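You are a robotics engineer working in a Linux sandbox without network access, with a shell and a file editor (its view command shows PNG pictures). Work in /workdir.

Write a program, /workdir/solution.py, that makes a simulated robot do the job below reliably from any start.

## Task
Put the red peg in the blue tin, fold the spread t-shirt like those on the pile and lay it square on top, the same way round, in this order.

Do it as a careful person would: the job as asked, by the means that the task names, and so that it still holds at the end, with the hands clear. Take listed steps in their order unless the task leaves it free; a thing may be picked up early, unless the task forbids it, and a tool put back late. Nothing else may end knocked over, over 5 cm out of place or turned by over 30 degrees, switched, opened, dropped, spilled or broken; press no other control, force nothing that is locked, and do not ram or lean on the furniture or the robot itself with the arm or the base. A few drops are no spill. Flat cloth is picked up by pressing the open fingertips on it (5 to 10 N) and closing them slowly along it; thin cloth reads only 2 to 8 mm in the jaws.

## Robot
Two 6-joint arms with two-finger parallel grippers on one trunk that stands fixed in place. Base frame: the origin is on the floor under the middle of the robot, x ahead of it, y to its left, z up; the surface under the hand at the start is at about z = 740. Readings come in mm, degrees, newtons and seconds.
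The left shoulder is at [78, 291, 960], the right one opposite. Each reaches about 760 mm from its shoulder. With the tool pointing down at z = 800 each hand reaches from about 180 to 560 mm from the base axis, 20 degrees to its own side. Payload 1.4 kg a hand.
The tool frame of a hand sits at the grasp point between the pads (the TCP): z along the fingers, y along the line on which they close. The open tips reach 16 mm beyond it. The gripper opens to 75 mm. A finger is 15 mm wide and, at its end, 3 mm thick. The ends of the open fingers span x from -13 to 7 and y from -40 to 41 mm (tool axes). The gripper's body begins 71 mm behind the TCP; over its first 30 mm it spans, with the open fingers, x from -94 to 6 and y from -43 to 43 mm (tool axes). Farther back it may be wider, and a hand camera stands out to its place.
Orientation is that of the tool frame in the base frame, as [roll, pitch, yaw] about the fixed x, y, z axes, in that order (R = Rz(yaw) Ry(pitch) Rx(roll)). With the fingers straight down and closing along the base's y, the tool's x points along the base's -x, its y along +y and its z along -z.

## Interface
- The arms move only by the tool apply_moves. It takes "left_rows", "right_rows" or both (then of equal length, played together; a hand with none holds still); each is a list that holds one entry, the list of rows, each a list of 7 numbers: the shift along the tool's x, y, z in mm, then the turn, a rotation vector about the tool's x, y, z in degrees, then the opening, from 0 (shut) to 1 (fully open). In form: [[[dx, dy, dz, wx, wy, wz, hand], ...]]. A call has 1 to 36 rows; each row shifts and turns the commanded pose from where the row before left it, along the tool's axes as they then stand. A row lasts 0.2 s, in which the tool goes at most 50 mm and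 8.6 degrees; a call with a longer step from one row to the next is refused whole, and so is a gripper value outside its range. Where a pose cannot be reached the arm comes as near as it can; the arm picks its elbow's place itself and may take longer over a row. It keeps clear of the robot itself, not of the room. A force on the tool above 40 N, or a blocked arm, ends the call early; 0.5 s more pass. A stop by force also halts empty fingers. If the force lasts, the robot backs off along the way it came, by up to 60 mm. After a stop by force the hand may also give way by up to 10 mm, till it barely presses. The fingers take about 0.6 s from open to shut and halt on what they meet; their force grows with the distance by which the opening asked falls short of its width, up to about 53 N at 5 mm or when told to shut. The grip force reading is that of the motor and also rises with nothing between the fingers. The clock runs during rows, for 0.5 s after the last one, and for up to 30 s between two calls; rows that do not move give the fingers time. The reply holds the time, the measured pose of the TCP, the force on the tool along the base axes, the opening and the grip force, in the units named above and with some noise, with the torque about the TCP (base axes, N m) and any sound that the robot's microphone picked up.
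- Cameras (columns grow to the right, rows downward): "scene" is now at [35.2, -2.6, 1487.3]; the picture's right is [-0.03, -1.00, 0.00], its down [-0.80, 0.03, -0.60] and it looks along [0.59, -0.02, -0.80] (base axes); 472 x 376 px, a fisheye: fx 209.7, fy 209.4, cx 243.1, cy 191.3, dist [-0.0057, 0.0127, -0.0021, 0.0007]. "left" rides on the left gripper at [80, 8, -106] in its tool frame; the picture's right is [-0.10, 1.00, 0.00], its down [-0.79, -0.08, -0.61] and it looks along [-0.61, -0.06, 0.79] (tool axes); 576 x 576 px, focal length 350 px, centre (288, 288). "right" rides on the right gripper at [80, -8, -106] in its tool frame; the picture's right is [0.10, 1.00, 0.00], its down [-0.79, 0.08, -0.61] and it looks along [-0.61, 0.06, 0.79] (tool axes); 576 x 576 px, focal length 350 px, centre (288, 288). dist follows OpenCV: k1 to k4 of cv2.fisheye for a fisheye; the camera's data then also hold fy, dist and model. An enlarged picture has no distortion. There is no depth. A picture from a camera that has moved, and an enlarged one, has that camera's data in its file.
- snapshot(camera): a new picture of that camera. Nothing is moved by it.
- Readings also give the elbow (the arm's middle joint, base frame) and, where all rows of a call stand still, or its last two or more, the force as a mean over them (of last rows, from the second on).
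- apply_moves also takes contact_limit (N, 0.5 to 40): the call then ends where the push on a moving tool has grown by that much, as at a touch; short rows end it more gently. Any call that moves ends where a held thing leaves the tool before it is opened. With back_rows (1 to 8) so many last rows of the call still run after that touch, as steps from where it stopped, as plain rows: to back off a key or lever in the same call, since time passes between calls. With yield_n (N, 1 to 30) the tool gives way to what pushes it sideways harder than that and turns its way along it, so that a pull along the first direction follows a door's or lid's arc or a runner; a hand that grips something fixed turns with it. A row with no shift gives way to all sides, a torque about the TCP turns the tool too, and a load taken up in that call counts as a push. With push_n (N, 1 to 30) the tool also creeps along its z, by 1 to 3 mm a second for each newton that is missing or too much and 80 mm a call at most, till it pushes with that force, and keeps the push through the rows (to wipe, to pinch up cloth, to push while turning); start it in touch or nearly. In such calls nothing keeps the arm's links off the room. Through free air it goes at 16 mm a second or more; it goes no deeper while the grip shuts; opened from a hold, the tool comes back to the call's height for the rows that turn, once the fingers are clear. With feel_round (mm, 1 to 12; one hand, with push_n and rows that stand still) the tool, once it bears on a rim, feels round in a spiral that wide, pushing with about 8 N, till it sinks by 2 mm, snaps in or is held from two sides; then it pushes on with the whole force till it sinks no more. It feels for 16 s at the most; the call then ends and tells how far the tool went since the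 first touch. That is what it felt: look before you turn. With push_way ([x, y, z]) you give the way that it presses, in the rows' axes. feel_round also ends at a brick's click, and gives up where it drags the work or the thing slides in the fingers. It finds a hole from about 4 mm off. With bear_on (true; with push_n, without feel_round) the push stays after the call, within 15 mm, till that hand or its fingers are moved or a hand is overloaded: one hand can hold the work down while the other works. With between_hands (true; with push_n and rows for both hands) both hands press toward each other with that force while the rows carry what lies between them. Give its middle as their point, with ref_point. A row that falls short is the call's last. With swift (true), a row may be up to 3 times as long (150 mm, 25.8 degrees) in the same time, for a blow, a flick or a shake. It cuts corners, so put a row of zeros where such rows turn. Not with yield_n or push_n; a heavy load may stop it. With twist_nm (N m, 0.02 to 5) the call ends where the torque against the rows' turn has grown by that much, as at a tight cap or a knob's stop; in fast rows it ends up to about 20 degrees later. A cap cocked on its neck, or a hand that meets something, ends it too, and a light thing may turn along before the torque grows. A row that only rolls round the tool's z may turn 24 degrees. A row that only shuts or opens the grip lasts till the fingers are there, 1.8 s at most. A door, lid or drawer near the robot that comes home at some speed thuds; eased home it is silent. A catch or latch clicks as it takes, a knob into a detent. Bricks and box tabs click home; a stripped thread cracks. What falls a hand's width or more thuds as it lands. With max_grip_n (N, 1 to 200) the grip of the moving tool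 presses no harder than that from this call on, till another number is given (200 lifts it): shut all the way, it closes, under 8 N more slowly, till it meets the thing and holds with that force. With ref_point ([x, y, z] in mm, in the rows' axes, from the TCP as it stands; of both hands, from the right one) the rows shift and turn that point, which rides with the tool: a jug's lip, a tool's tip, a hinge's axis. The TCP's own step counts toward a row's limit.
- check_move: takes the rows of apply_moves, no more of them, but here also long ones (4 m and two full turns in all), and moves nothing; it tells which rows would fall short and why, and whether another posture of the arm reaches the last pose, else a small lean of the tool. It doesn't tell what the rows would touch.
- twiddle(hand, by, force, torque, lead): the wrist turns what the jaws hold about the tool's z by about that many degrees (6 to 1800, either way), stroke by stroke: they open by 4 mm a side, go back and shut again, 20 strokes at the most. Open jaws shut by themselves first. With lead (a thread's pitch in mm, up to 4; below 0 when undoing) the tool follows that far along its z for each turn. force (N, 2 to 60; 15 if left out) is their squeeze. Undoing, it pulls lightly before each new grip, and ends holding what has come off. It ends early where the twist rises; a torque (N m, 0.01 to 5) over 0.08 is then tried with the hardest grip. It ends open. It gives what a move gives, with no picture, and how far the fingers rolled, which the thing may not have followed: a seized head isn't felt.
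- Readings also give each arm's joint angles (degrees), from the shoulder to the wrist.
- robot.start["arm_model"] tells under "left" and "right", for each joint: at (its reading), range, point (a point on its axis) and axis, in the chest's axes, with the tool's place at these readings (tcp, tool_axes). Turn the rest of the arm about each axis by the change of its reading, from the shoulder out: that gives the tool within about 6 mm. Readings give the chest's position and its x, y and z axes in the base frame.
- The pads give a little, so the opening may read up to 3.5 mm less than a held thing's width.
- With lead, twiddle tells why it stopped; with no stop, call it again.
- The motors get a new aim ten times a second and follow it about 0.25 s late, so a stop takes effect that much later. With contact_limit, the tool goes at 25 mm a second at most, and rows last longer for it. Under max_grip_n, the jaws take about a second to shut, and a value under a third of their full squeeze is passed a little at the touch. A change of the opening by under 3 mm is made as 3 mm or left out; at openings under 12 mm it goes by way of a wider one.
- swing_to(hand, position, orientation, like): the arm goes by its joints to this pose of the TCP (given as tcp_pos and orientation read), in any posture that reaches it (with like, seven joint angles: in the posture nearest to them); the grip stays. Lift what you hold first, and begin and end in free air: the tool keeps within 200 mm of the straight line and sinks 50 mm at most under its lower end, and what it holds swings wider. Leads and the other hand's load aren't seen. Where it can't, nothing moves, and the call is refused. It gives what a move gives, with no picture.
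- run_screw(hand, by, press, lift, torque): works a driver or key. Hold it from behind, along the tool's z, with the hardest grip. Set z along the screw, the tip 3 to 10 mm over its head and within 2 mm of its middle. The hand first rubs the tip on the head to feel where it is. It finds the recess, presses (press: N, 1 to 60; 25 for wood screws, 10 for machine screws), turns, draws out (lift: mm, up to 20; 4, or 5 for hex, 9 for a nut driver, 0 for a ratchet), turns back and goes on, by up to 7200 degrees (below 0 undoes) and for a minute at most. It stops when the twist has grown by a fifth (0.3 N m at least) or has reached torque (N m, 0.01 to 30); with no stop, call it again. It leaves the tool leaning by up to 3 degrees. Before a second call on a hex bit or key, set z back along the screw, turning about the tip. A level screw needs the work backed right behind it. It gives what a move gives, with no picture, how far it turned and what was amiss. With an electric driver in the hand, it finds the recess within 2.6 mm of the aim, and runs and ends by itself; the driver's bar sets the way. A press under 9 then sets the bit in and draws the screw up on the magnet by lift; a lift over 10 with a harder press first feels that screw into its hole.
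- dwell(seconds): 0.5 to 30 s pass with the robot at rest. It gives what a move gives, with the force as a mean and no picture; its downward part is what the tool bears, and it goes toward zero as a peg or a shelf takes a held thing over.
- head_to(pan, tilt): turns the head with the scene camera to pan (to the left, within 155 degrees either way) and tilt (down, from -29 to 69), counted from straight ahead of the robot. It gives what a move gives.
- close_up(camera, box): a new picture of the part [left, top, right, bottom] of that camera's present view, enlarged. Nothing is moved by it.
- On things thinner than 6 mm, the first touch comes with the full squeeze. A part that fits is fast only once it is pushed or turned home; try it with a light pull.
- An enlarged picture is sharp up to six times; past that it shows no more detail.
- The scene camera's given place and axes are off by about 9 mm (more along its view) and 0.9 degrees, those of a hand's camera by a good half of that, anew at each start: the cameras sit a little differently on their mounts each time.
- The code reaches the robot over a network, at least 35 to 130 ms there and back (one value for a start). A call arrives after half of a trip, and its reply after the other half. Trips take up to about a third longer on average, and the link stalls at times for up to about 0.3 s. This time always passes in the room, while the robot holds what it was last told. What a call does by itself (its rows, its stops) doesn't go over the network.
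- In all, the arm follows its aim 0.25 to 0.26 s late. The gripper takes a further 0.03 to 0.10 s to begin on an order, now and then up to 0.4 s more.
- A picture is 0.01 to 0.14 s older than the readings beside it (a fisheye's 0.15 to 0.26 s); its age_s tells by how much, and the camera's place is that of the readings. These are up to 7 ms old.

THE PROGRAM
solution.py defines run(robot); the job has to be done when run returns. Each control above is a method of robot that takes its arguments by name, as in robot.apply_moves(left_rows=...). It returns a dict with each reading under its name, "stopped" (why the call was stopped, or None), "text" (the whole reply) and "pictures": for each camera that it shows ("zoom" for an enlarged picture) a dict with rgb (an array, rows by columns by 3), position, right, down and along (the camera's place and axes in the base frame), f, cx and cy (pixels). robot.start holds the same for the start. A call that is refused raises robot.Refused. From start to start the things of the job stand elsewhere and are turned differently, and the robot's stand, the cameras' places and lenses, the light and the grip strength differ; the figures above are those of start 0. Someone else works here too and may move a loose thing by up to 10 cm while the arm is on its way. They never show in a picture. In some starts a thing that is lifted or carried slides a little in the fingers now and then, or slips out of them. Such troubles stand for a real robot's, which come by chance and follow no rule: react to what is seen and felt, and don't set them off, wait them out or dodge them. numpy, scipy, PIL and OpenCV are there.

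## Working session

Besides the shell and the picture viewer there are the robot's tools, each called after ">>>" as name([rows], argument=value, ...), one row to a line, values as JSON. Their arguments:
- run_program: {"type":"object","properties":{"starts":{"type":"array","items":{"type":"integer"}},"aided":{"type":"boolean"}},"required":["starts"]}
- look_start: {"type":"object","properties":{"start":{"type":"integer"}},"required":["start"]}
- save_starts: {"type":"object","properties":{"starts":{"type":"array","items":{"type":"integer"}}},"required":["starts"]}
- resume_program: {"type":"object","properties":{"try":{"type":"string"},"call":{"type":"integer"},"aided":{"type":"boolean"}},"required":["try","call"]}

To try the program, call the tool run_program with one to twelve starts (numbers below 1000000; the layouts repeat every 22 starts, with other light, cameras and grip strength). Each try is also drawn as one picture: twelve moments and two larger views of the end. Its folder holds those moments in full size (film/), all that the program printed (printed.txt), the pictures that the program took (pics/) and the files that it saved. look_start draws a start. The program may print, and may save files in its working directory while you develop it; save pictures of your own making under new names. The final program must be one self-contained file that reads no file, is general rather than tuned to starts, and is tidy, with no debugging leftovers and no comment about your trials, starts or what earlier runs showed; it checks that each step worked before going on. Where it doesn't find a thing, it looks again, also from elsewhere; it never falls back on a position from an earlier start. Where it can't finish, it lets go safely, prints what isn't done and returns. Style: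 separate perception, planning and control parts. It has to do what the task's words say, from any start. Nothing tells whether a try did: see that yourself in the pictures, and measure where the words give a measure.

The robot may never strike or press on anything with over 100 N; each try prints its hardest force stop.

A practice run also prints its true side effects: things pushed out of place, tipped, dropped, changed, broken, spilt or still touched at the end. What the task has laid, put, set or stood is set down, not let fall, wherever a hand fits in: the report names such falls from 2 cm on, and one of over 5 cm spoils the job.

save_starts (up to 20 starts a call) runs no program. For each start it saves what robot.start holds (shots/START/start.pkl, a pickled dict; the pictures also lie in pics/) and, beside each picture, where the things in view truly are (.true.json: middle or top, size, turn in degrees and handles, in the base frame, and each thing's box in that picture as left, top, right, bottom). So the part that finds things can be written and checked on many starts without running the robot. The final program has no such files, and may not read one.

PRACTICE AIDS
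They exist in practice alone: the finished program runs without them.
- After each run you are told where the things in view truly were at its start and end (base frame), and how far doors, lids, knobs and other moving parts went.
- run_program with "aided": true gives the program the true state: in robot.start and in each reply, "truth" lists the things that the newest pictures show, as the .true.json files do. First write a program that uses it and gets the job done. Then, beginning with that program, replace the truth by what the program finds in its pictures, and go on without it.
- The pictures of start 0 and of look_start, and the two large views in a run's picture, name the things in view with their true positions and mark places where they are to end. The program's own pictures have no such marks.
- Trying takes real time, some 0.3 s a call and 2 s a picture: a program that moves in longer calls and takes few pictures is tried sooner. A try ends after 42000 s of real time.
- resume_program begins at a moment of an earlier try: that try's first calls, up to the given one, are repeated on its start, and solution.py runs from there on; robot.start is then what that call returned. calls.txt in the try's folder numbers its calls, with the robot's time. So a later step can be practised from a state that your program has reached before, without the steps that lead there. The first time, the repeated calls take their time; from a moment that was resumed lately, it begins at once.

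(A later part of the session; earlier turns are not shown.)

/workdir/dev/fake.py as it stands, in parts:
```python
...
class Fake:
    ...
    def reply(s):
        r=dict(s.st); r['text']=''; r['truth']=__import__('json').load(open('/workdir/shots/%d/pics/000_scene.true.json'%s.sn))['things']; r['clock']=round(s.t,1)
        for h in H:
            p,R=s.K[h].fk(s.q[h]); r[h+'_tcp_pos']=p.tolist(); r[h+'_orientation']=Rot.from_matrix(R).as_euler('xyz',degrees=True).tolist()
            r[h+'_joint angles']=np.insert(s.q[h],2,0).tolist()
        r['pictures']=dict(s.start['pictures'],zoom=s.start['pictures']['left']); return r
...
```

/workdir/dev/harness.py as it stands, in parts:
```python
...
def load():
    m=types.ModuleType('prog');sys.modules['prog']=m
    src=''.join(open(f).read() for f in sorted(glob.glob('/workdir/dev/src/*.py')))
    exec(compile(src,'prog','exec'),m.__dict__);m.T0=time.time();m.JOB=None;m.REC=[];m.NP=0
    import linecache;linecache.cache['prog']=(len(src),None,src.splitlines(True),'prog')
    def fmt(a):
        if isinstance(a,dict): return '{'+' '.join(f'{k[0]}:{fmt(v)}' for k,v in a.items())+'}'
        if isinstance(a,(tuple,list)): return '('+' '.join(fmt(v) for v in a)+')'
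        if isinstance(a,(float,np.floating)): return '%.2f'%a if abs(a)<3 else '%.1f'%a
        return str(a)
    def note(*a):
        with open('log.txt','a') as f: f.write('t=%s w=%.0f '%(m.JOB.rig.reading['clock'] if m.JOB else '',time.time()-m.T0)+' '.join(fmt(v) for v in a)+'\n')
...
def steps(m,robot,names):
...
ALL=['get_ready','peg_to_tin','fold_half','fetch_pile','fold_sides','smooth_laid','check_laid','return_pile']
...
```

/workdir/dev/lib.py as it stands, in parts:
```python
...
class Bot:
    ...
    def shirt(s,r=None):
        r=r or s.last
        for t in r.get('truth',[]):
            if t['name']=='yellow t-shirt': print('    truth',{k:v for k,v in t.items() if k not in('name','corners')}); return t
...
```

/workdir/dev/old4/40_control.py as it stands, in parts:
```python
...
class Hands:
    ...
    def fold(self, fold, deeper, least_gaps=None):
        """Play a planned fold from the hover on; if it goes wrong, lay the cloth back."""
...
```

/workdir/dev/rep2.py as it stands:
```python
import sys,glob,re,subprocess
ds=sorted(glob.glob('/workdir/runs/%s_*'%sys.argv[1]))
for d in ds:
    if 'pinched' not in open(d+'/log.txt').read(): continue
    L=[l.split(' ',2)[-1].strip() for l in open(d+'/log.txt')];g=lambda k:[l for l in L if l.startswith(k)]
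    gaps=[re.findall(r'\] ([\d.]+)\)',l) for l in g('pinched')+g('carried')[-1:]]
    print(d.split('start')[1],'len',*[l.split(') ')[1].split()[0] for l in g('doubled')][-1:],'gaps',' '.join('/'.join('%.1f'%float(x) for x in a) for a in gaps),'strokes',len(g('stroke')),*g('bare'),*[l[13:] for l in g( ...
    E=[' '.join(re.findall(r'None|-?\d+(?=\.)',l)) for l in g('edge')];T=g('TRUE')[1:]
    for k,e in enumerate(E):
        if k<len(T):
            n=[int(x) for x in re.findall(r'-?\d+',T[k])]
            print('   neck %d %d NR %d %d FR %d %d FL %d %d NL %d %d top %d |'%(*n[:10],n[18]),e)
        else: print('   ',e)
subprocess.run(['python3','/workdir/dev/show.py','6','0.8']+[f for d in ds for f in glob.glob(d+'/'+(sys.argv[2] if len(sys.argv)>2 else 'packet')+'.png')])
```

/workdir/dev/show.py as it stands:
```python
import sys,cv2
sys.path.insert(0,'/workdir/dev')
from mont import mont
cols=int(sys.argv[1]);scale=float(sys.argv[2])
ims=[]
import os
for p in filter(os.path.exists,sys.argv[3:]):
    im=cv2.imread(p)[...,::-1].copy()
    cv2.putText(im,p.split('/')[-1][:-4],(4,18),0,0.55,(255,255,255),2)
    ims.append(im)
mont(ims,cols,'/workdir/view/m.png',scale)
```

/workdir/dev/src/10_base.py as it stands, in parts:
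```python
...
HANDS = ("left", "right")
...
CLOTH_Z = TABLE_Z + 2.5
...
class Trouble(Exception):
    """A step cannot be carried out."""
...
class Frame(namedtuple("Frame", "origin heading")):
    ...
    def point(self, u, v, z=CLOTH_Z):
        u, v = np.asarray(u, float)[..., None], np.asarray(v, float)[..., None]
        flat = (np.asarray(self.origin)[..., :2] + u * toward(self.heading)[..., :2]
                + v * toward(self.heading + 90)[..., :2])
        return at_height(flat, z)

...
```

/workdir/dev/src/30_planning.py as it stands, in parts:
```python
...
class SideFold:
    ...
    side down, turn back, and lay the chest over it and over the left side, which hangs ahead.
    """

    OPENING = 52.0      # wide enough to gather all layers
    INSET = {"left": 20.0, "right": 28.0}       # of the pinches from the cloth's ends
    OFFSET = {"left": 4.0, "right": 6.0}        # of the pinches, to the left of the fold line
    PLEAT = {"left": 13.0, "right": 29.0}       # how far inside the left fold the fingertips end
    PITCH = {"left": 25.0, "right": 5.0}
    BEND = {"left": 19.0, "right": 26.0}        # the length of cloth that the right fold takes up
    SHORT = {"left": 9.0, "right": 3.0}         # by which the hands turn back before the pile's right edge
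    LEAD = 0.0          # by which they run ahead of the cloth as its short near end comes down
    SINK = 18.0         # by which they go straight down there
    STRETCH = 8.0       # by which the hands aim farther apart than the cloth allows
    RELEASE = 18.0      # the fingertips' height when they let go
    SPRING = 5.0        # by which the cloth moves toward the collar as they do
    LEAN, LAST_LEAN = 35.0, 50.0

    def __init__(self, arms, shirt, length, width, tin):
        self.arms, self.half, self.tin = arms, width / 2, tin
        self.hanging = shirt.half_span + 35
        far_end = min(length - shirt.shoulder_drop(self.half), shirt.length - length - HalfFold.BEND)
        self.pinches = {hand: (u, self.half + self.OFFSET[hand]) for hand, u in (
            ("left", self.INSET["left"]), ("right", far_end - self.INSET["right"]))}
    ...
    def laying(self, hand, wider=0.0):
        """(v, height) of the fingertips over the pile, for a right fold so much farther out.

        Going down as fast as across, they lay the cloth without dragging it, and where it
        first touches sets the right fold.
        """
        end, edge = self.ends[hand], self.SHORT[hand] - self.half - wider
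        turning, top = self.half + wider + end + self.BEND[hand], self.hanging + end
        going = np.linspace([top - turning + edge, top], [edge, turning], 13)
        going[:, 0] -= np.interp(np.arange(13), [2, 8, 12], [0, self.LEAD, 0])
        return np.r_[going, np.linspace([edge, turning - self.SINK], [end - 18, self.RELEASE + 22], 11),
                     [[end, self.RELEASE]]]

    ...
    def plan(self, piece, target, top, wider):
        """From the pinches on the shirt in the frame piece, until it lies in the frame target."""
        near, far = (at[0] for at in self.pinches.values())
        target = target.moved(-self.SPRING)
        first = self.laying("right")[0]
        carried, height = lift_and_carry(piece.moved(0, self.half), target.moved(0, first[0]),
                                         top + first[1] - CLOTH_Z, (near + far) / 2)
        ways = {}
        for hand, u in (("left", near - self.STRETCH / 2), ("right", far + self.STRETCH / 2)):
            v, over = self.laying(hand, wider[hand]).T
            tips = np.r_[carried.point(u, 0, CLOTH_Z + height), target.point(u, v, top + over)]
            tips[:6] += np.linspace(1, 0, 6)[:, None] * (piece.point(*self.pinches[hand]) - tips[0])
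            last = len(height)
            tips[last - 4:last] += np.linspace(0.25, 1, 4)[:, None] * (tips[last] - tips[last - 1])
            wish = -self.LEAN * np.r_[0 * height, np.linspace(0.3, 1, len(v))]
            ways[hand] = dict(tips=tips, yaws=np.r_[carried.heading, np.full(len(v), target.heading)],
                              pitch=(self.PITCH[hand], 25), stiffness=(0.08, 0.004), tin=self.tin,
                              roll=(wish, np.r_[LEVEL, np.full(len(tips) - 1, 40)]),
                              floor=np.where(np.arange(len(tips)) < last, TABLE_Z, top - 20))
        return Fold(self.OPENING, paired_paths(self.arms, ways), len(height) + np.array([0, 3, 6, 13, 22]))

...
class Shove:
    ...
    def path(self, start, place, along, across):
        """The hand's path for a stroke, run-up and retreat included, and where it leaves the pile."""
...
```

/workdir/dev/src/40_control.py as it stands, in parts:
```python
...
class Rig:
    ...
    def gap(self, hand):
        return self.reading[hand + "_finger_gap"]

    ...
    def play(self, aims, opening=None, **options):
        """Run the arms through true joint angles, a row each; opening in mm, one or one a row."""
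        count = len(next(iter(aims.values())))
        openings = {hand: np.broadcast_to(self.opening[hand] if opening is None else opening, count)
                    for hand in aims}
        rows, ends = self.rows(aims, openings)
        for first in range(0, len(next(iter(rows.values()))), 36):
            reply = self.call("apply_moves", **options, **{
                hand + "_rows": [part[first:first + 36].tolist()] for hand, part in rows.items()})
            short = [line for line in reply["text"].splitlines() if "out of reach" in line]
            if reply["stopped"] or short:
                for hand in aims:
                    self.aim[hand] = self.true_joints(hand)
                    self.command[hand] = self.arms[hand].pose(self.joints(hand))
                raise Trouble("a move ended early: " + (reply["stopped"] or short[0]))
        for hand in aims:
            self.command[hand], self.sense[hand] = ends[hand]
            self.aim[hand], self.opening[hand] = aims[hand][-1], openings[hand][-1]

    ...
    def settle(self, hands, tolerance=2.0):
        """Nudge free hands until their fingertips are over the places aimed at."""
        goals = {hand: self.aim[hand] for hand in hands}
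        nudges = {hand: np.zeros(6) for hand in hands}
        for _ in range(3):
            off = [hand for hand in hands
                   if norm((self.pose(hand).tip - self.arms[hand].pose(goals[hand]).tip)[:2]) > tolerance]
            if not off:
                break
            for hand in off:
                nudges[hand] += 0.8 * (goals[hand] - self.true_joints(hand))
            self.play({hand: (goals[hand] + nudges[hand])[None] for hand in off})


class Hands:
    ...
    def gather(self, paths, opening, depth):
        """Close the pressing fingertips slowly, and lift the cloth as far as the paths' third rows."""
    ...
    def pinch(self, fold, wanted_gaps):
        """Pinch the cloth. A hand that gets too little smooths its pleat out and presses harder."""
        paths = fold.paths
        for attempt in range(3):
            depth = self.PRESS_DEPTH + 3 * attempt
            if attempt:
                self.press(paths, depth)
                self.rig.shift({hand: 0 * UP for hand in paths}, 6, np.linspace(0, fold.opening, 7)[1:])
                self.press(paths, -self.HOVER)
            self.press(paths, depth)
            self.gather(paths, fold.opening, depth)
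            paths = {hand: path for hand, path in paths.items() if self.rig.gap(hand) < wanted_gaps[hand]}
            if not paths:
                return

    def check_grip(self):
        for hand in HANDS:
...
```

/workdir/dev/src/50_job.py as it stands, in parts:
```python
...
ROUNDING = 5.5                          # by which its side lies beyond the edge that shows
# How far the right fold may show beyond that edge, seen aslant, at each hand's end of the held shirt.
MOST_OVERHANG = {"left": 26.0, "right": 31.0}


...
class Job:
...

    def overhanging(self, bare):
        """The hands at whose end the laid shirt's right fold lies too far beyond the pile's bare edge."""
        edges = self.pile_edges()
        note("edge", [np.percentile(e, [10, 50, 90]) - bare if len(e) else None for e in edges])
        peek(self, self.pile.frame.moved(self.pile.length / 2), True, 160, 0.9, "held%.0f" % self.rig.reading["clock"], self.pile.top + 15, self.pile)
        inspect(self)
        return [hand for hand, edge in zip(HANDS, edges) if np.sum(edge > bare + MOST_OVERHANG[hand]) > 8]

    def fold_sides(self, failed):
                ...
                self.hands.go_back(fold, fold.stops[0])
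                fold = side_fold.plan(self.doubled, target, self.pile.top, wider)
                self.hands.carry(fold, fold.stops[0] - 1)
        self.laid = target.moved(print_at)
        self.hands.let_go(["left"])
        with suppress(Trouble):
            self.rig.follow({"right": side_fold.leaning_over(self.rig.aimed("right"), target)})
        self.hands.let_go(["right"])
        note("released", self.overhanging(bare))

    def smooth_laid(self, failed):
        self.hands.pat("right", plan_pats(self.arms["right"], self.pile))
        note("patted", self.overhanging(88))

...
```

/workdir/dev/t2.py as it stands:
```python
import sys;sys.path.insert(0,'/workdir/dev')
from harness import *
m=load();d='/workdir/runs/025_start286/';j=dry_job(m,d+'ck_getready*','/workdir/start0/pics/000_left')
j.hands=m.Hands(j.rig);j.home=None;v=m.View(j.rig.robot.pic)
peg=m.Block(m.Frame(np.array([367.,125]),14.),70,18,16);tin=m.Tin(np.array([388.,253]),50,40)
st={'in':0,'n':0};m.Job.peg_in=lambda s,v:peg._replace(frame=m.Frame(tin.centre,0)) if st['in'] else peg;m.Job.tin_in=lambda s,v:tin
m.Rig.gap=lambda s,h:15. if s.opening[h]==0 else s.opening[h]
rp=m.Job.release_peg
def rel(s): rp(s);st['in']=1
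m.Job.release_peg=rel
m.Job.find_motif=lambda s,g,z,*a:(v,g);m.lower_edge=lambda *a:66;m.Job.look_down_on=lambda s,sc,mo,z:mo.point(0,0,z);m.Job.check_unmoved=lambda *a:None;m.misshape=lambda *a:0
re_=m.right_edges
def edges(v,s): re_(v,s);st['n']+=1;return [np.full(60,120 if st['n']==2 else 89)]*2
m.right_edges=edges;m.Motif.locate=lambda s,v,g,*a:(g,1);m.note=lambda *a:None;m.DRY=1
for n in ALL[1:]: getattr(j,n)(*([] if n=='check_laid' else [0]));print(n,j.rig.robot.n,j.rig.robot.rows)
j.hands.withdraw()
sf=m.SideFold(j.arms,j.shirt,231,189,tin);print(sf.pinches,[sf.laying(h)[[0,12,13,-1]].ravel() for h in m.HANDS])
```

```bash
cd /workdir; mkdir -p dev/old7; cp dev/src/*.py dev/old7/; grep -n -B1 -A6 "class Trouble" dev/src/10_base.py; python3 - <<'E'
def sub(p,*pairs):
    p='/workdir/dev/src/'+p;s=open(p).read()
    for a,b in pairs:
        assert s.count(a)==1,(a,s.count(a));s=s.replace(a,b)
    open(p,'w').write(s)
sub('40_control.py',('''                raise Trouble("a move ended early: " + (reply["stopped"] or short[0]))
''','''                reason = reply["stopped"] or short[0]
                raise (Slip if "left the tool" in reason else Trouble)("a move ended early: " + reason)
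'''),('''            self.gather(paths, fold.opening, depth)
''','''            try:
                self.gather(paths, fold.opening, depth)
            except Slip:        # a pleat may lose touch with the pads as it buckles up
                note("SLIP in gather", [self.rig.gap(hand) for hand in HANDS])
                self.gather(paths, 0, depth)
'''))
sub('30_planning.py',('''    BEND = {"left": 19.0, "right": 26.0}        # the length of cloth that the right fold takes up
    SHORT = {"left": 9.0, "right": 3.0}         # by which the hands turn back before the pile's right edge
    LEAD = 0.0          # by which they run ahead of the cloth as its short near end comes down
    SINK = 18.0         # by which they go straight down there
''','''    BEND = {"left": 4.0, "right": 8.0}          # slack for the right fold
    SHORT = {"left": 24.0, "right": 21.0}       # by which the hands turn back before the pile's right edge
    SINK = 18.0         # by which they go straight down there
    LEAD = 55.0         # by which they run ahead on the way there, so that the cloth trails flat
    SKEW = 10.0         # by which they keep toward the collar meanwhile, as the trailing cloth drifts back
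'''),('''    SPRING = 5.0 ''','''    SPRING = 2.0 '''),
('''        Going down as fast as across, they lay the cloth without dragging it, and where it
        first touches sets the right fold.
''','''        They go down about as fast as across, so where the cloth first touches sets that fold.
'''),
('''            tips = np.r_[carried.point(u, 0, CLOTH_Z + height), target.point(u, v, top + over)]
''','''            skew = np.interp(np.arange(len(v)), [13, len(v) - 3], [self.SKEW, 0])
            tips = np.r_[carried.point(u, 0, CLOTH_Z + height), target.point(u + skew, v, top + over)]
'''))
sub('50_job.py',('''# How far the right fold may show beyond that edge, seen aslant, at each hand's end of the held shirt.
MOST_OVERHANG = {"left": 26.0, "right": 31.0}
''','''# How far a well laid right fold shows beyond that edge, seen aslant, at each hand's end of the held shirt.
OVERHANG = {"left": 24.0, "right": 22.0}
'''),('''    def overhanging(self, bare):
        """The hands at whose end the laid shirt's right fold lies too far beyond the pile's bare edge."""
''','''    def fold_errors(self, bare):
        """How much too far out the laid shirt's right fold lies at each hand's end: at least and at most."""
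'''),('''        return [hand for hand, edge in zip(HANDS, edges) if np.sum(edge > bare + MOST_OVERHANG[hand]) > 8]
''','''        return {hand: np.percentile(edge, [20, 90]) - bare - OVERHANG[hand]
                for hand, edge in zip(HANDS, edges) if len(edge) > 10}
'''),('''            for _ in range(3):
                too_wide = self.overhanging(bare)
                if not too_wide:
                    break
                wider.update({hand: wider[hand] - 7 for hand in too_wide})
''','''            for tolerance in (6, 7, 9, 12):
                errors = self.fold_errors(bare)
                if all(abs(error).max() < tolerance for error in errors.values()):
                    break
                for hand, (least, most) in errors.items():
                    wider[hand] -= np.clip(0.15 * least + 0.45 * most, -8, 8)
                note("wider", wider)
'''),('''        note("released", self.overhanging(bare))''','''        note("released", self.fold_errors(bare))'''),('''self.overhanging(88)''','''self.fold_errors(88)'''))
E
```

```text
25-
26:class Trouble(Exception):
27-    """A step cannot be carried out."""
28-
29-
30-# A picture that makes no sense may also end a computation with one of the others.
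31-MISHAPS = (Trouble, ArithmeticError, LookupError, ValueError, cv2.error)
32-
```

```bash
cd /workdir; python3 - <<'E'
p='/workdir/dev/src/10_base.py';s=open(p).read()
s=s.replace('''    """A step cannot be carried out."""

''','''    """A step cannot be carried out."""


class Slip(Trouble):
    """A move ended because what the fingers held left them."""

''',1);open(p,'w').write(s)
E
cat > solution.py <<'E'
import sys; sys.path.insert(0,'/workdir/dev')
from harness import *
def run(robot):
    steps(load(),robot,ALL)
E
python3 dev/t2.py
```

```text
peg_to_tin 24 51
fold_half 36 181
fetch_pile 51 310
fold_sides 103 706
smooth_laid 117 790
check_laid 118 790
return_pile 133 931
{'left': (20.0, 98.5), 'right': (168.62519270370996, 100.5)} [array([124.6, 375.1, -70.5, 180. , -70.5, 162. ,  81.5,  18. ]), array([117.6, 357.9, -73.5, 166.8, -73.5, 148.8,  64.3,  18. ])]
```

>>> run_program(starts=[418,419,420,422,423,426,429,430,431,433,434,437], aided=true)

```text
start 418: the program ran to its end; ended at 382 s after 246 calls; force stops 0; side effects: none; picture: runs/034_start418/film.png
truly, at the start (base frame, mm): red peg middle [444.0, 122.0, 748.0], turned 6.0 degrees; blue tin inside top [420.0, 232.0, 744.0], turned -24.0 degrees; yellow t-shirt middle [501.0, -139.0, 742.0], its own corners (two of the hem, then the upper outer ends) [[253.0, 2.0, 742.0], [288.0, -329.0, 742.0], [642.0, -378.0, 743.0], [589.0, 124.0, 743.0]], the middle of its top edge [703.0, -118.0, 742.0], 100% lying open; blue tin middle [420.0, 232.0, 763.0], turned -114.0 degrees; folded yellow t-shirt middle [411.0, -518.0, 771.0], turned -94.0 degrees; folded yellow t-shirt middle [421.0, -530.0, 750.0], turned -96.0 degrees
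truly, at the end (base frame, mm): red peg middle [418.0, 231.0, 752.0], turned -15.0 degrees; blue tin inside top [420.0, 232.0, 744.0], turned -24.0 degrees; yellow t-shirt middle [397.0, -523.0, 792.0], its own corners (two of the hem, then the upper outer ends) [[501.0, -493.0, 783.0], [461.0, -518.0, 783.0], [417.0, -494.0, 783.0], [417.0, -554.0, 795.0]], the middle of its top edge [514.0, -530.0, 784.0], 30% lying open; blue tin middle [420.0, 232.0, 763.0], turned -114.0 degrees; folded yellow t-shirt middle [410.0, -519.0, 771.0], turned -93.0 degrees; folded yellow t-shirt middle [420.0, -524.0, 750.0], turned -94.0 degrees

start 419: the program ran to its end; ended at 424 s after 255 calls; force stops 0; side effects: none; picture: runs/034_start419/film.png
truly, at the start (base frame, mm): red peg middle [498.0, 79.0, 748.0], turned -12.0 degrees; blue tin inside top [555.0, 174.0, 744.0], turned -8.0 degrees; yellow t-shirt middle [501.0, -189.0, 742.0], its own corners (two of the hem, then the upper outer ends) [[253.0, -48.0, 742.0], [288.0, -379.0, 742.0], [642.0, -428.0, 743.0], [589.0, 74.0, 743.0]], the middle of its top edge [703.0, -168.0, 742.0], 100% lying open; blue tin middle [555.0, 174.0, 763.0], turned -98.0 degrees
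truly, at the end (base frame, mm): red peg middle [557.0, 174.0, 752.0], turned -13.0 degrees; blue tin inside top [555.0, 174.0, 744.0], turned -8.0 degrees; yellow t-shirt middle [457.0, -562.0, 793.0], its own corners (two of the hem, then the upper outer ends) [[533.0, -491.0, 783.0], [510.0, -543.0, 789.0], [462.0, -521.0, 783.0], [499.0, -581.0, 799.0]], the middle of its top edge [573.0, -530.0, 783.0], 31% lying open; blue tin middle [555.0, 174.0, 763.0], turned -98.0 degrees; folded yellow t-shirt middle [474.0, -557.0, 771.0], turned -72.0 degrees; folded yellow t-shirt middle [486.0, -552.0, 750.0], turned -74.0 degrees; medium clay pot middle [360.0, 710.0, 1141.0], turned 0.0 degrees

start 420: the program ran to its end; ended at 441 s after 272 calls; force stops 0; side effects: none; picture: runs/034_start420/film.png
truly, at the start (base frame, mm): red peg middle [343.0, 83.0, 748.0], turned -46.0 degrees; yellow t-shirt middle [501.0, -139.0, 742.0], its own corners (two of the hem, then the upper outer ends) [[253.0, 2.0, 742.0], [288.0, -329.0, 742.0], [642.0, -378.0, 743.0], [589.0, 124.0, 743.0]], the middle of its top edge [703.0, -118.0, 742.0], 100% lying open; blue tin middle [581.0, 235.0, 763.0], turned -71.0 degrees
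truly, at the end (base frame, mm): red peg middle [576.0, 232.0, 752.0], turned -6.0 degrees; blue tin inside top [581.0, 235.0, 744.0], turned 19.0 degrees; yellow t-shirt middle [456.0, -511.0, 792.0], its own corners (two of the hem, then the upper outer ends) [[549.0, -507.0, 783.0], [521.0, -533.0, 783.0], [502.0, -496.0, 783.0], [461.0, -543.0, 792.0]], the middle of its top edge [575.0, -524.0, 782.0], 32% lying open; folded yellow t-shirt middle [463.0, -505.0, 771.0], turned -107.0 degrees; folded yellow t-shirt middle [471.0, -511.0, 750.0], turned -108.0 degrees; blue tin middle [581.0, 235.0, 763.0], turned -71.0 degrees

start 422: the program ran to its end; ended at 390 s after 248 calls; force stops 0; side effects: none; picture: runs/034_start422/film.png
truly, at the start (base frame, mm): red peg middle [450.0, 71.0, 748.0], turned -23.0 degrees; blue tin inside top [514.0, 177.0, 744.0], turned -10.0 degrees; yellow t-shirt middle [551.0, -189.0, 742.0], its own corners (two of the hem, then the upper outer ends) [[303.0, -48.0, 742.0], [338.0, -379.0, 742.0], [692.0, -428.0, 743.0], [639.0, 74.0, 743.0]], the middle of its top edge [753.0, -168.0, 742.0], 100% lying open; blue tin middle [514.0, 177.0, 763.0], turned -100.0 degrees; folded yellow t-shirt middle [475.0, -556.0, 771.0], turned -94.0 degrees; folded yellow t-shirt middle [485.0, -568.0, 750.0], turned -96.0 degrees
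truly, at the end (base frame, mm): red peg middle [516.0, 175.0, 752.0], turned -16.0 degrees; blue tin inside top [514.0, 177.0, 744.0], turned -10.0 degrees; yellow t-shirt middle [464.0, -561.0, 792.0], its own corners (two of the hem, then the upper outer ends) [[567.0, -537.0, 783.0], [542.0, -590.0, 783.0], [493.0, -527.0, 783.0], [489.0, -607.0, 791.0]], the middle of its top edge [578.0, -559.0, 783.0], 29% lying open; blue tin middle [514.0, 177.0, 763.0], turned -100.0 degrees; folded yellow t-shirt middle [475.0, -558.0, 771.0], turned -96.0 degrees; folded yellow t-shirt middle [485.0, -567.0, 750.0], turned -97.0 degrees; medium clay pot middle [410.0, 710.0, 1141.0], turned 0.0 degrees

start 423: the program ran to its end; ended at 372 s after 240 calls; force stops 0; side effects: none; picture: runs/034_start423/film.png
truly, at the start (base frame, mm): red peg middle [451.0, 90.0, 748.0], turned -19.0 degrees; blue tin inside top [450.0, 221.0, 744.0], turned 25.0 degrees; yellow t-shirt middle [501.0, -189.0, 742.0], its own corners (two of the hem, then the upper outer ends) [[253.0, -48.0, 742.0], [288.0, -379.0, 742.0], [642.0, -428.0, 743.0], [589.0, 74.0, 743.0]], the middle of its top edge [703.0, -168.0, 742.0], 100% lying open; blue tin middle [450.0, 221.0, 763.0], turned -65.0 degrees
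truly, at the end (base frame, mm): red peg middle [449.0, 225.0, 752.0], turned -13.0 degrees; blue tin inside top [450.0, 221.0, 744.0], turned 25.0 degrees; yellow t-shirt middle [451.0, -557.0, 792.0], its own corners (two of the hem, then the upper outer ends) [[560.0, -541.0, 783.0], [514.0, -580.0, 783.0], [470.0, -516.0, 783.0], [477.0, -590.0, 797.0]], the middle of its top edge [564.0, -588.0, 783.0], 30% lying open; blue tin middle [450.0, 221.0, 763.0], turned -65.0 degrees; folded yellow t-shirt middle [461.0, -558.0, 771.0], turned -105.0 degrees; folded yellow t-shirt middle [470.0, -564.0, 750.0], turned -106.0 degrees; medium clay pot middle [360.0, 710.0, 1141.0], turned 0.0 degrees

start 426: the program ran to its end; ended at 441 s after 270 calls; force stops 0; side effects: none; picture: runs/034_start426/film.png
truly, at the start (base frame, mm): red peg middle [457.0, 43.0, 748.0], turned -9.0 degrees; blue tin inside top [542.0, 226.0, 744.0], turned -21.0 degrees; yellow t-shirt middle [551.0, -189.0, 742.0], its own corners (two of the hem, then the upper outer ends) [[303.0, -48.0, 742.0], [338.0, -379.0, 742.0], [692.0, -428.0, 743.0], [639.0, 74.0, 743.0]], the middle of its top edge [753.0, -168.0, 742.0], 100% lying open; blue tin middle [542.0, 226.0, 763.0], turned -111.0 degrees
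truly, at the end (base frame, mm): red peg middle [541.0, 227.0, 752.0], turned -9.0 degrees; blue tin inside top [542.0, 226.0, 744.0], turned -21.0 degrees; yellow t-shirt middle [466.0, -542.0, 793.0], its own corners (two of the hem, then the upper outer ends) [[581.0, -535.0, 783.0], [528.0, -555.0, 783.0], [507.0, -501.0, 783.0], [502.0, -583.0, 792.0]], the middle of its top edge [568.0, -597.0, 782.0], 28% lying open; blue tin middle [542.0, 226.0, 763.0], turned -111.0 degrees; folded yellow t-shirt middle [470.0, -538.0, 771.0], turned -115.0 degrees; folded yellow t-shirt middle [476.0, -542.0, 750.0], turned -116.0 degrees; medium clay pot middle [410.0, 710.0, 1141.0], turned 0.0 degrees

start 429: the program ran to its end; ended at 434 s after 274 calls; force stops 0; side effects: none; picture: runs/034_start429/film.png
truly, at the start (base frame, mm): red peg middle [443.0, -4.0, 748.0], turned 4.0 degrees; blue tin inside top [513.0, 126.0, 744.0], turned -59.0 degrees; yellow t-shirt middle [551.0, -239.0, 742.0], its own corners (two of the hem, then the upper outer ends) [[303.0, -98.0, 742.0], [338.0, -429.0, 742.0], [692.0, -478.0, 743.0], [639.0, 24.0, 743.0]], the middle of its top edge [753.0, -218.0, 742.0], 100% lying open; blue tin middle [513.0, 126.0, 763.0], turned -149.0 degrees; folded yellow t-shirt middle [469.0, -583.0, 771.0], turned -112.0 degrees; folded yellow t-shirt middle [474.0, -590.0, 750.0], turned -115.0 degrees
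truly, at the end (base frame, mm): red peg middle [511.0, 127.0, 752.0], turned -20.0 degrees; blue tin inside top [513.0, 126.0, 744.0], turned -59.0 degrees; yellow t-shirt middle [459.0, -577.0, 794.0], its own corners (two of the hem, then the upper outer ends) [[550.0, -584.0, 783.0], [535.0, -608.0, 785.0], [508.0, -548.0, 783.0], [462.0, -614.0, 803.0]], the middle of its top edge [556.0, -629.0, 783.0], 28% lying open; folded yellow t-shirt middle [462.0, -583.0, 771.0], turned -113.0 degrees; medium clay pot middle [410.0, 660.0, 1141.0], turned 0.0 degrees; blue tin middle [513.0, 126.0, 763.0], turned -149.0 degrees; folded yellow t-shirt middle [468.0, -585.0, 750.0], turned -114.0 degrees

start 430: the program ran to its end; ended at 382 s after 238 calls; force stops 0; side effects: none; picture: runs/034_start430/film.png
truly, at the start (base frame, mm): red peg middle [360.0, 55.0, 748.0], turned -1.0 degrees; blue tin inside top [499.0, 167.0, 744.0], turned 11.0 degrees; yellow t-shirt middle [501.0, -189.0, 742.0], its own corners (two of the hem, then the upper outer ends) [[253.0, -48.0, 742.0], [288.0, -379.0, 742.0], [642.0, -428.0, 743.0], [589.0, 74.0, 743.0]], the middle of its top edge [703.0, -168.0, 742.0], 100% lying open; blue tin middle [499.0, 167.0, 763.0], turned -79.0 degrees; folded yellow t-shirt middle [494.0, -565.0, 771.0], turned -113.0 degrees
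truly, at the end (base frame, mm): red peg middle [495.0, 166.0, 752.0], turned -21.0 degrees; blue tin inside top [499.0, 167.0, 744.0], turned 11.0 degrees; yellow t-shirt middle [484.0, -569.0, 793.0], its own corners (two of the hem, then the upper outer ends) [[594.0, -561.0, 783.0], [554.0, -606.0, 783.0], [521.0, -549.0, 783.0], [498.0, -607.0, 792.0]], the middle of its top edge [592.0, -607.0, 784.0], 30% lying open; blue tin middle [499.0, 167.0, 763.0], turned -79.0 degrees; folded yellow t-shirt middle [493.0, -568.0, 771.0], turned -112.0 degrees; medium clay pot middle [360.0, 710.0, 1141.0], turned 0.0 degrees; folded yellow t-shirt middle [500.0, -571.0, 750.0], turned -113.0 degrees

start 431: the program ran to its end; ended at 440 s after 262 calls; force stops 0; side effects: none; picture: runs/034_start431/film.png
truly, at the start (base frame, mm): red peg middle [329.0, 74.0, 748.0], turned 1.0 degrees; blue tin inside top [595.0, 268.0, 744.0], turned -19.0 degrees; yellow t-shirt middle [501.0, -139.0, 742.0], its own corners (two of the hem, then the upper outer ends) [[253.0, 2.0, 742.0], [288.0, -329.0, 742.0], [642.0, -378.0, 743.0], [589.0, 124.0, 743.0]], the middle of its top edge [703.0, -118.0, 742.0], 100% lying open; blue tin middle [595.0, 268.0, 763.0], turned -109.0 degrees; folded yellow t-shirt middle [438.0, -518.0, 771.0], turned -104.0 degrees
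truly, at the end (base frame, mm): red peg middle [601.0, 265.0, 752.0], turned 1.0 degrees; blue tin inside top [595.0, 268.0, 744.0], turned -19.0 degrees; yellow t-shirt middle [435.0, -515.0, 792.0], its own corners (two of the hem, then the upper outer ends) [[541.0, -505.0, 783.0], [491.0, -543.0, 783.0], [450.0, -480.0, 783.0], [452.0, -542.0, 794.0]], the middle of its top edge [548.0, -552.0, 783.0], 30% lying open; folded yellow t-shirt middle [447.0, -515.0, 771.0], turned -106.0 degrees; folded yellow t-shirt middle [456.0, -521.0, 750.0], turned -107.0 degrees; blue tin middle [595.0, 268.0, 763.0], turned -109.0 degrees

start 433: the program ran to its end; ended at 423 s after 261 calls; force stops 0; side effects: none; picture: runs/034_start433/film.png
truly, at the start (base frame, mm): red peg middle [462.0, 66.0, 748.0], turned -31.0 degrees; blue tin inside top [515.0, 171.0, 744.0], turned -1.0 degrees; yellow t-shirt middle [551.0, -189.0, 742.0], its own corners (two of the hem, then the upper outer ends) [[303.0, -48.0, 742.0], [338.0, -379.0, 742.0], [692.0, -428.0, 743.0], [639.0, 74.0, 743.0]], the middle of its top edge [753.0, -168.0, 742.0], 100% lying open; blue tin middle [515.0, 171.0, 763.0], turned -91.0 degrees
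truly, at the end (base frame, mm): red peg middle [511.0, 171.0, 752.0], turned -16.0 degrees; blue tin inside top [515.0, 171.0, 744.0], turned -1.0 degrees; yellow t-shirt middle [481.0, -574.0, 793.0], its own corners (two of the hem, then the upper outer ends) [[579.0, -544.0, 783.0], [559.0, -583.0, 783.0], [521.0, -523.0, 783.0], [505.0, -613.0, 791.0]], the middle of its top edge [597.0, -583.0, 783.0], 29% lying open; blue tin middle [515.0, 171.0, 763.0], turned -91.0 degrees; folded yellow t-shirt middle [492.0, -577.0, 771.0], turned -94.0 degrees; folded yellow t-shirt middle [502.0, -583.0, 750.0], turned -95.0 degrees; medium clay pot middle [410.0, 710.0, 1141.0], turned 0.0 degrees

start 434: the program ran to its end; ended at 458 s after 274 calls; force stops 0; side effects: none; picture: runs/034_start434/film.png
truly, at the start (base frame, mm): red peg middle [341.0, 29.0, 748.0], turned -34.0 degrees; blue tin inside top [567.0, 178.0, 744.0], turned 15.0 degrees; yellow t-shirt middle [501.0, -189.0, 742.0], its own corners (two of the hem, then the upper outer ends) [[253.0, -48.0, 742.0], [288.0, -379.0, 742.0], [642.0, -428.0, 743.0], [589.0, 74.0, 743.0]], the middle of its top edge [703.0, -168.0, 742.0], 100% lying open; blue tin middle [567.0, 178.0, 763.0], turned -75.0 degrees
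truly, at the end (base frame, mm): red peg middle [560.0, 177.0, 752.0], turned -12.0 degrees; blue tin inside top [567.0, 178.0, 744.0], turned 15.0 degrees; yellow t-shirt middle [508.0, -578.0, 793.0], its own corners (two of the hem, then the upper outer ends) [[576.0, -494.0, 783.0], [574.0, -545.0, 783.0], [504.0, -547.0, 783.0], [552.0, -585.0, 792.0]], the middle of its top edge [603.0, -518.0, 783.0], 30% lying open; blue tin middle [567.0, 178.0, 763.0], turned -75.0 degrees; medium clay pot middle [360.0, 710.0, 1141.0], turned 0.0 degrees; folded yellow t-shirt middle [521.0, -573.0, 771.0], turned -58.0 degrees; folded yellow t-shirt middle [527.0, -576.0, 750.0], turned -57.0 degrees

start 437: the program ran to its end; ended at 461 s after 275 calls; force stops 0; side effects: none; picture: runs/034_start437/film.png
truly, at the start (base frame, mm): red peg middle [480.0, -3.0, 748.0], turned -6.0 degrees; blue tin inside top [497.0, 200.0, 744.0], turned 40.0 degrees; yellow t-shirt middle [551.0, -189.0, 742.0], its own corners (two of the hem, then the upper outer ends) [[303.0, -48.0, 742.0], [338.0, -379.0, 742.0], [692.0, -428.0, 743.0], [639.0, 74.0, 743.0]], the middle of its top edge [753.0, -168.0, 742.0], 100% lying open; blue tin middle [497.0, 200.0, 763.0], turned -50.0 degrees
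truly, at the end (base frame, mm): red peg middle [497.0, 199.0, 752.0], turned -13.0 degrees; blue tin inside top [497.0, 200.0, 744.0], turned 40.0 degrees; yellow t-shirt middle [451.0, -550.0, 793.0], its own corners (two of the hem, then the upper outer ends) [[532.0, -492.0, 783.0], [512.0, -522.0, 783.0], [455.0, -497.0, 783.0], [484.0, -578.0, 791.0]], the middle of its top edge [562.0, -509.0, 783.0], 29% lying open; blue tin middle [497.0, 200.0, 763.0], turned -50.0 degrees; folded yellow t-shirt middle [458.0, -545.0, 771.0], turned -72.0 degrees; folded yellow t-shirt middle [471.0, -543.0, 750.0], turned -74.0 degrees; medium clay pot middle [410.0, 710.0, 1141.0], turned 0.0 degrees
```

```bash
cd /workdir; python3 dev/rep2.py 034 packet; grep -h -c SLIP runs/034*/log.txt | tr '\n' ' '
```

```text
418 len 227.9 gaps 2.6/3.3 3.1/5.3 6.8 4.2/4.6 strokes 6 bare 89.0 off [ 0.7 -3. ] -3.5 0.96
   neck 98 -18 NR -112 -88 FR 92 -98 FL 92 67 NL -104 86 top 834 | 14 15 19 19 22 22
   neck 99 -13 NR -119 -93 FR 92 -101 FL 93 70 NL -105 86 top 826 | 27 27 28 24 26 27
   neck 105 -6 NR -114 -93 FR 97 -95 FL 90 91 NL -108 94 top 828 | 26 27 28 21 24 26
   neck 104 -7 NR -117 -92 FR 90 -103 FL 91 92 NL -107 95 top 814 | 26 28 29 23 25 27
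419 len 231.0 gaps 2.3/2.3 5.3/7.3 4.3/4.6 strokes 7 bare 88.0 off [2.4 3.8] -7.0 0.91
   neck 94 -6 NR -121 -91 FR 90 -92 FL 108 39 NL -123 84 top 833 | 24 25 26 23 26 28
   neck 96 -8 NR -110 -91 FR 88 -97 FL 109 40 NL -122 79 top 831 | 13 20 26 18 20 20
   neck 96 -6 NR -116 -87 FR 88 -91 FL 108 41 NL -123 83 top 831 | 16 23 24 15 17 18
   neck 102 -5 NR -121 -79 FR 90 -91 FL 91 90 NL -111 98 top 819 | 14 21 23 15 17 17
   neck 103 -5 NR -121 -82 FR 90 -93 FL 86 102 NL -113 99 top 815 | 15 22 23 15 16 17
420 len 228.2 gaps 2.9/3.2 4.6/6.8 3.2/3.6 strokes 7 bare 88.0 off [15.1 -4. ] 3.0 0.96
   neck 105 5 NR -107 -86 FR 100 -103 FL 108 51 NL -112 78 top 833 | 19 29 31 24 25 26
   neck 106 9 NR -100 -86 FR 110 -83 FL 109 51 NL -120 71 top 834 | 13 20 22 11 14 19
   neck 106 9 NR -106 -97 FR 103 -101 FL 109 49 NL -113 80 top 834 | 29 32 33 24 26 28
   neck 105 11 NR -103 -93 FR 112 -78 FL 105 47 NL -112 80 top 834 | 17 18 19 8 10 12
   neck 110 13 NR -93 -108 FR 106 -99 FL 93 95 NL -111 84 top 816 | 32 36 38 22 27 29
   neck 112 13 NR -92 -107 FR 110 -96 FL 95 99 NL -108 86 top 812 | 30 35 37 24 28 30
422 len 227.0 gaps 2.6/3.2 7.4/6.7 3.8/6.4 strokes 7 bare 88.0 off [6. 2.] -1.00 0.92
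   neck 99 11 NR -100 -93 FR 95 -102 FL 105 55 NL -116 75 top 834 | 21 29 30 26 27 28
   neck 99 3 NR -117 -86 FR 95 -96 FL 106 48 NL -117 75 top 831 | 24 27 27 24 25 26
   neck 103 11 NR -113 -86 FR 93 -96 FL 92 94 NL -109 82 top 828 | 22 23 24 19 20 21
   neck 104 10 NR -114 -91 FR 93 -99 FL 94 95 NL -105 89 top 815 | 24 25 26 20 21 22
423 len 232.5 gaps 2.9/3.0 4.5/5.2 4.0/4.6 strokes 6 bare 88.0 off [ 4.9 -3.9] -2.50 0.95
   neck 97 -9 NR -122 -67 FR 87 -107 FL 111 40 NL -114 81 top 833 | 9 17 21 24 26 27
   neck 101 -4 NR -117 -89 FR 100 -93 FL 111 42 NL -114 79 top 831 | 27 29 30 19 21 24
   neck 108 -3 NR -115 -87 FR 101 -93 FL 88 95 NL -105 91 top 830 | 24 28 29 17 19 22
   neck 108 -4 NR -112 -93 FR 101 -92 FL 92 102 NL -105 92 top 815 | 26 28 29 17 20 22
426 len 233.3 gaps 2.2/3.3 4.1/7.0 3.3/3.7 strokes 7 bare 89.0 off [14.3 -7.5] -3.5 0.91
   neck 106 -15 NR -69 -92 FR 96 -98 FL 91 65 NL -102 79 top 833 | -4 13 27 19 21 22
   neck 106 -16 NR -82 -96 FR 100 -98 FL 92 67 NL -102 81 top 834 | 10 21 31 20 21 21
   neck 107 -12 NR -95 -88 FR 103 -99 FL 92 67 NL -104 76 top 839 | 21 33 38 20 22 25
   neck 107 -14 NR -103 -77 FR 103 -101 FL 91 69 NL -102 79 top 837 | 9 21 26 21 21 22
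   neck 113 -13 NR -98 -75 FR 102 -103 FL 95 88 NL -88 92 top 835 | -1 18 24 20 20 21
   neck 114 -14 NR -91 -88 FR 103 -102 FL 104 83 NL -87 92 top 825 | 10 20 25 21 22 22
429 len 229.6 gaps 2.4/3.1 6.0/5.0 3.4/4.3 strokes 7 bare 89.0 off [10.6 -4.2] -4.0 0.94
   neck 99 -6 NR -66 -106 FR 111 -83 FL 112 45 NL -119 79 top 830 | 11 32 42 26 29 32
   neck 95 -6 NR -109 -55 FR 102 -84 FL 111 45 NL -119 82 top 827 | 0 7 15 9 11 14
   neck 98 -8 NR -102 -66 FR 93 -99 FL 112 45 NL -119 79 top 826 | 3 17 29 16 19 21
   neck 101 -3 NR -103 -68 FR 102 -100 FL 115 49 NL -118 80 top 826 | 8 28 34 22 26 29
   neck 105 -2 NR -95 -64 FR 99 -93 FL 96 96 NL -99 103 top 824 | -2 16 26 7 10 13
   neck 104 -6 NR -93 -66 FR 96 -97 FL 98 92 NL -105 98 top 820 | -1 14 27 7 11 17
430 len 229.6 gaps 3.1/3.4 7.6/7.3 4.5/7.0 strokes 7 bare 90.0 off [ 7.  -2.9] -1.50 0.95
   neck 100 -3 NR -116 -79 FR 83 -106 FL 114 51 NL -115 78 top 827 | 16 24 27 None
   neck 106 2 NR -111 -76 FR 85 -102 FL 90 98 NL -103 93 top 824 | 11 20 23 27 27 27
   neck 106 1 NR -112 -79 FR 86 -103 FL 91 99 NL -109 88 top 814 | 14 22 24 28 29 29
431 len 232.6 gaps 2.1/3.2 3.2/7.5 2.9/4.4 strokes 6 bare 88.0 off [ 3.7 -3.4] -4.0 0.95
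   neck 102 -9 NR -86 -82 FR 100 -93 FL 114 41 NL -106 77 top 836 | -3 19 20 18 18 19
   neck 100 -9 NR -97 -81 FR 96 -98 FL 114 39 NL -107 78 top 833 | 9 21 22 25 25 26
   neck 105 -9 NR -82 -91 FR 104 -93 FL 117 38 NL -104 77 top 833 | -1 24 25 22 24 25
   neck 100 -9 NR -112 -98 FR 96 -98 FL 115 39 NL -106 79 top 830 | 31 32 34 24 28 29
   neck 107 -6 NR -112 -92 FR 97 -95 FL 96 88 NL -96 90 top 827 | 26 28 28 21 23 24
   neck 106 -8 NR -113 -99 FR 96 -96 FL 91 98 NL -93 91 top 816 | 26 27 27 22 24 25
433 len 227.7 gaps 3.5/3.5 5.8/7.0 2.9/4.5 strokes 6 bare 90.0 off [ 9. -4.] -1.50 0.94
   neck 96 -12 NR -108 -117 FR 110 -67 FL 99 58 NL -109 78 top 822 | 40 41 43 32 34 35
   neck 91 -7 NR -99 -105 FR 89 -98 FL 97 60 NL -112 78 top 826 | 32 36 38 12 16 19
   neck 93 -3 NR -105 -95 FR 95 -93 FL 112 47 NL -112 77 top 827 | 26 29 31 13 14 16
   neck 96 3 NR -116 -81 FR 98 -91 FL 109 46 NL -115 79 top 823 | 17 17 18 16 16 16
   neck 104 2 NR -114 -76 FR 103 -88 FL 89 96 NL -104 94 top 823 | 12 13 14 14 15 15
   neck 105 2 NR -112 -84 FR 103 -89 FL 90 97 NL -111 90 top 810 | 13 15 17 17 17 18
434 len 229.4 gaps 2.8/2.2 7.8/6.8 4.7/4.3 strokes 7 bare 88.0 off [1.6 5.9] -4.5 0.96
   neck 88 -7 NR -108 -92 FR 71 -106 FL 108 42 NL -116 90 top 832 | 15 23 26 24 26 29
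   neck 86 -6 NR -119 -98 FR 74 -105 FL 106 43 NL -117 88 top 829 | 25 27 30 28 33 34
   neck 88 -8 NR -93 -104 FR 76 -88 FL 106 43 NL -116 88 top 831 | 17 27 30 1 6 10
   neck 88 -5 NR -92 -107 FR 75 -94 FL 107 46 NL -116 88 top 827 | 22 30 35 6 11 15
   neck 98 3 NR -108 -92 FR 82 -97 FL 87 96 NL -104 103 top 826 | 18 23 25 21 23 24
   neck 99 4 NR -106 -92 FR 88 -95 FL 89 99 NL -101 105 top 820 | 21 23 25 20 22 22
437 len 228.1 gaps 2.9/3.2 4.4/7.2 3.2/4.2 strokes 7 bare 89.0 off [13. -5.] 0.50 0.97
   neck 98 -4 NR -107 -91 FR 96 -104 FL 112 46 NL -113 78 top 837 | 24 31 32 30 31 32
   neck 95 -6 NR -113 -85 FR 105 -74 FL 82 71 NL -114 81 top 834 | 23 25 26 14 15 19
   neck 103 3 NR -102 -102 FR 104 -87 FL 85 73 NL -113 80 top 834 | 29 32 33 13 17 20
   neck 102 3 NR -107 -86 FR 109 -81 FL 82 73 NL -113 80 top 831 | 21 24 25 8 13 17
   neck 110 3 NR -108 -84 FR 109 -88 FL 97 91 NL -105 90 top 825 | 19 22 23 14 15 17
   neck 110 2 NR -106 -86 FR 109 -88 FL 90 100 NL -105 90 top 814 | 18 22 23 15 17 19
1 0 0 0 0 0 1 0 0 0 0 0 
```

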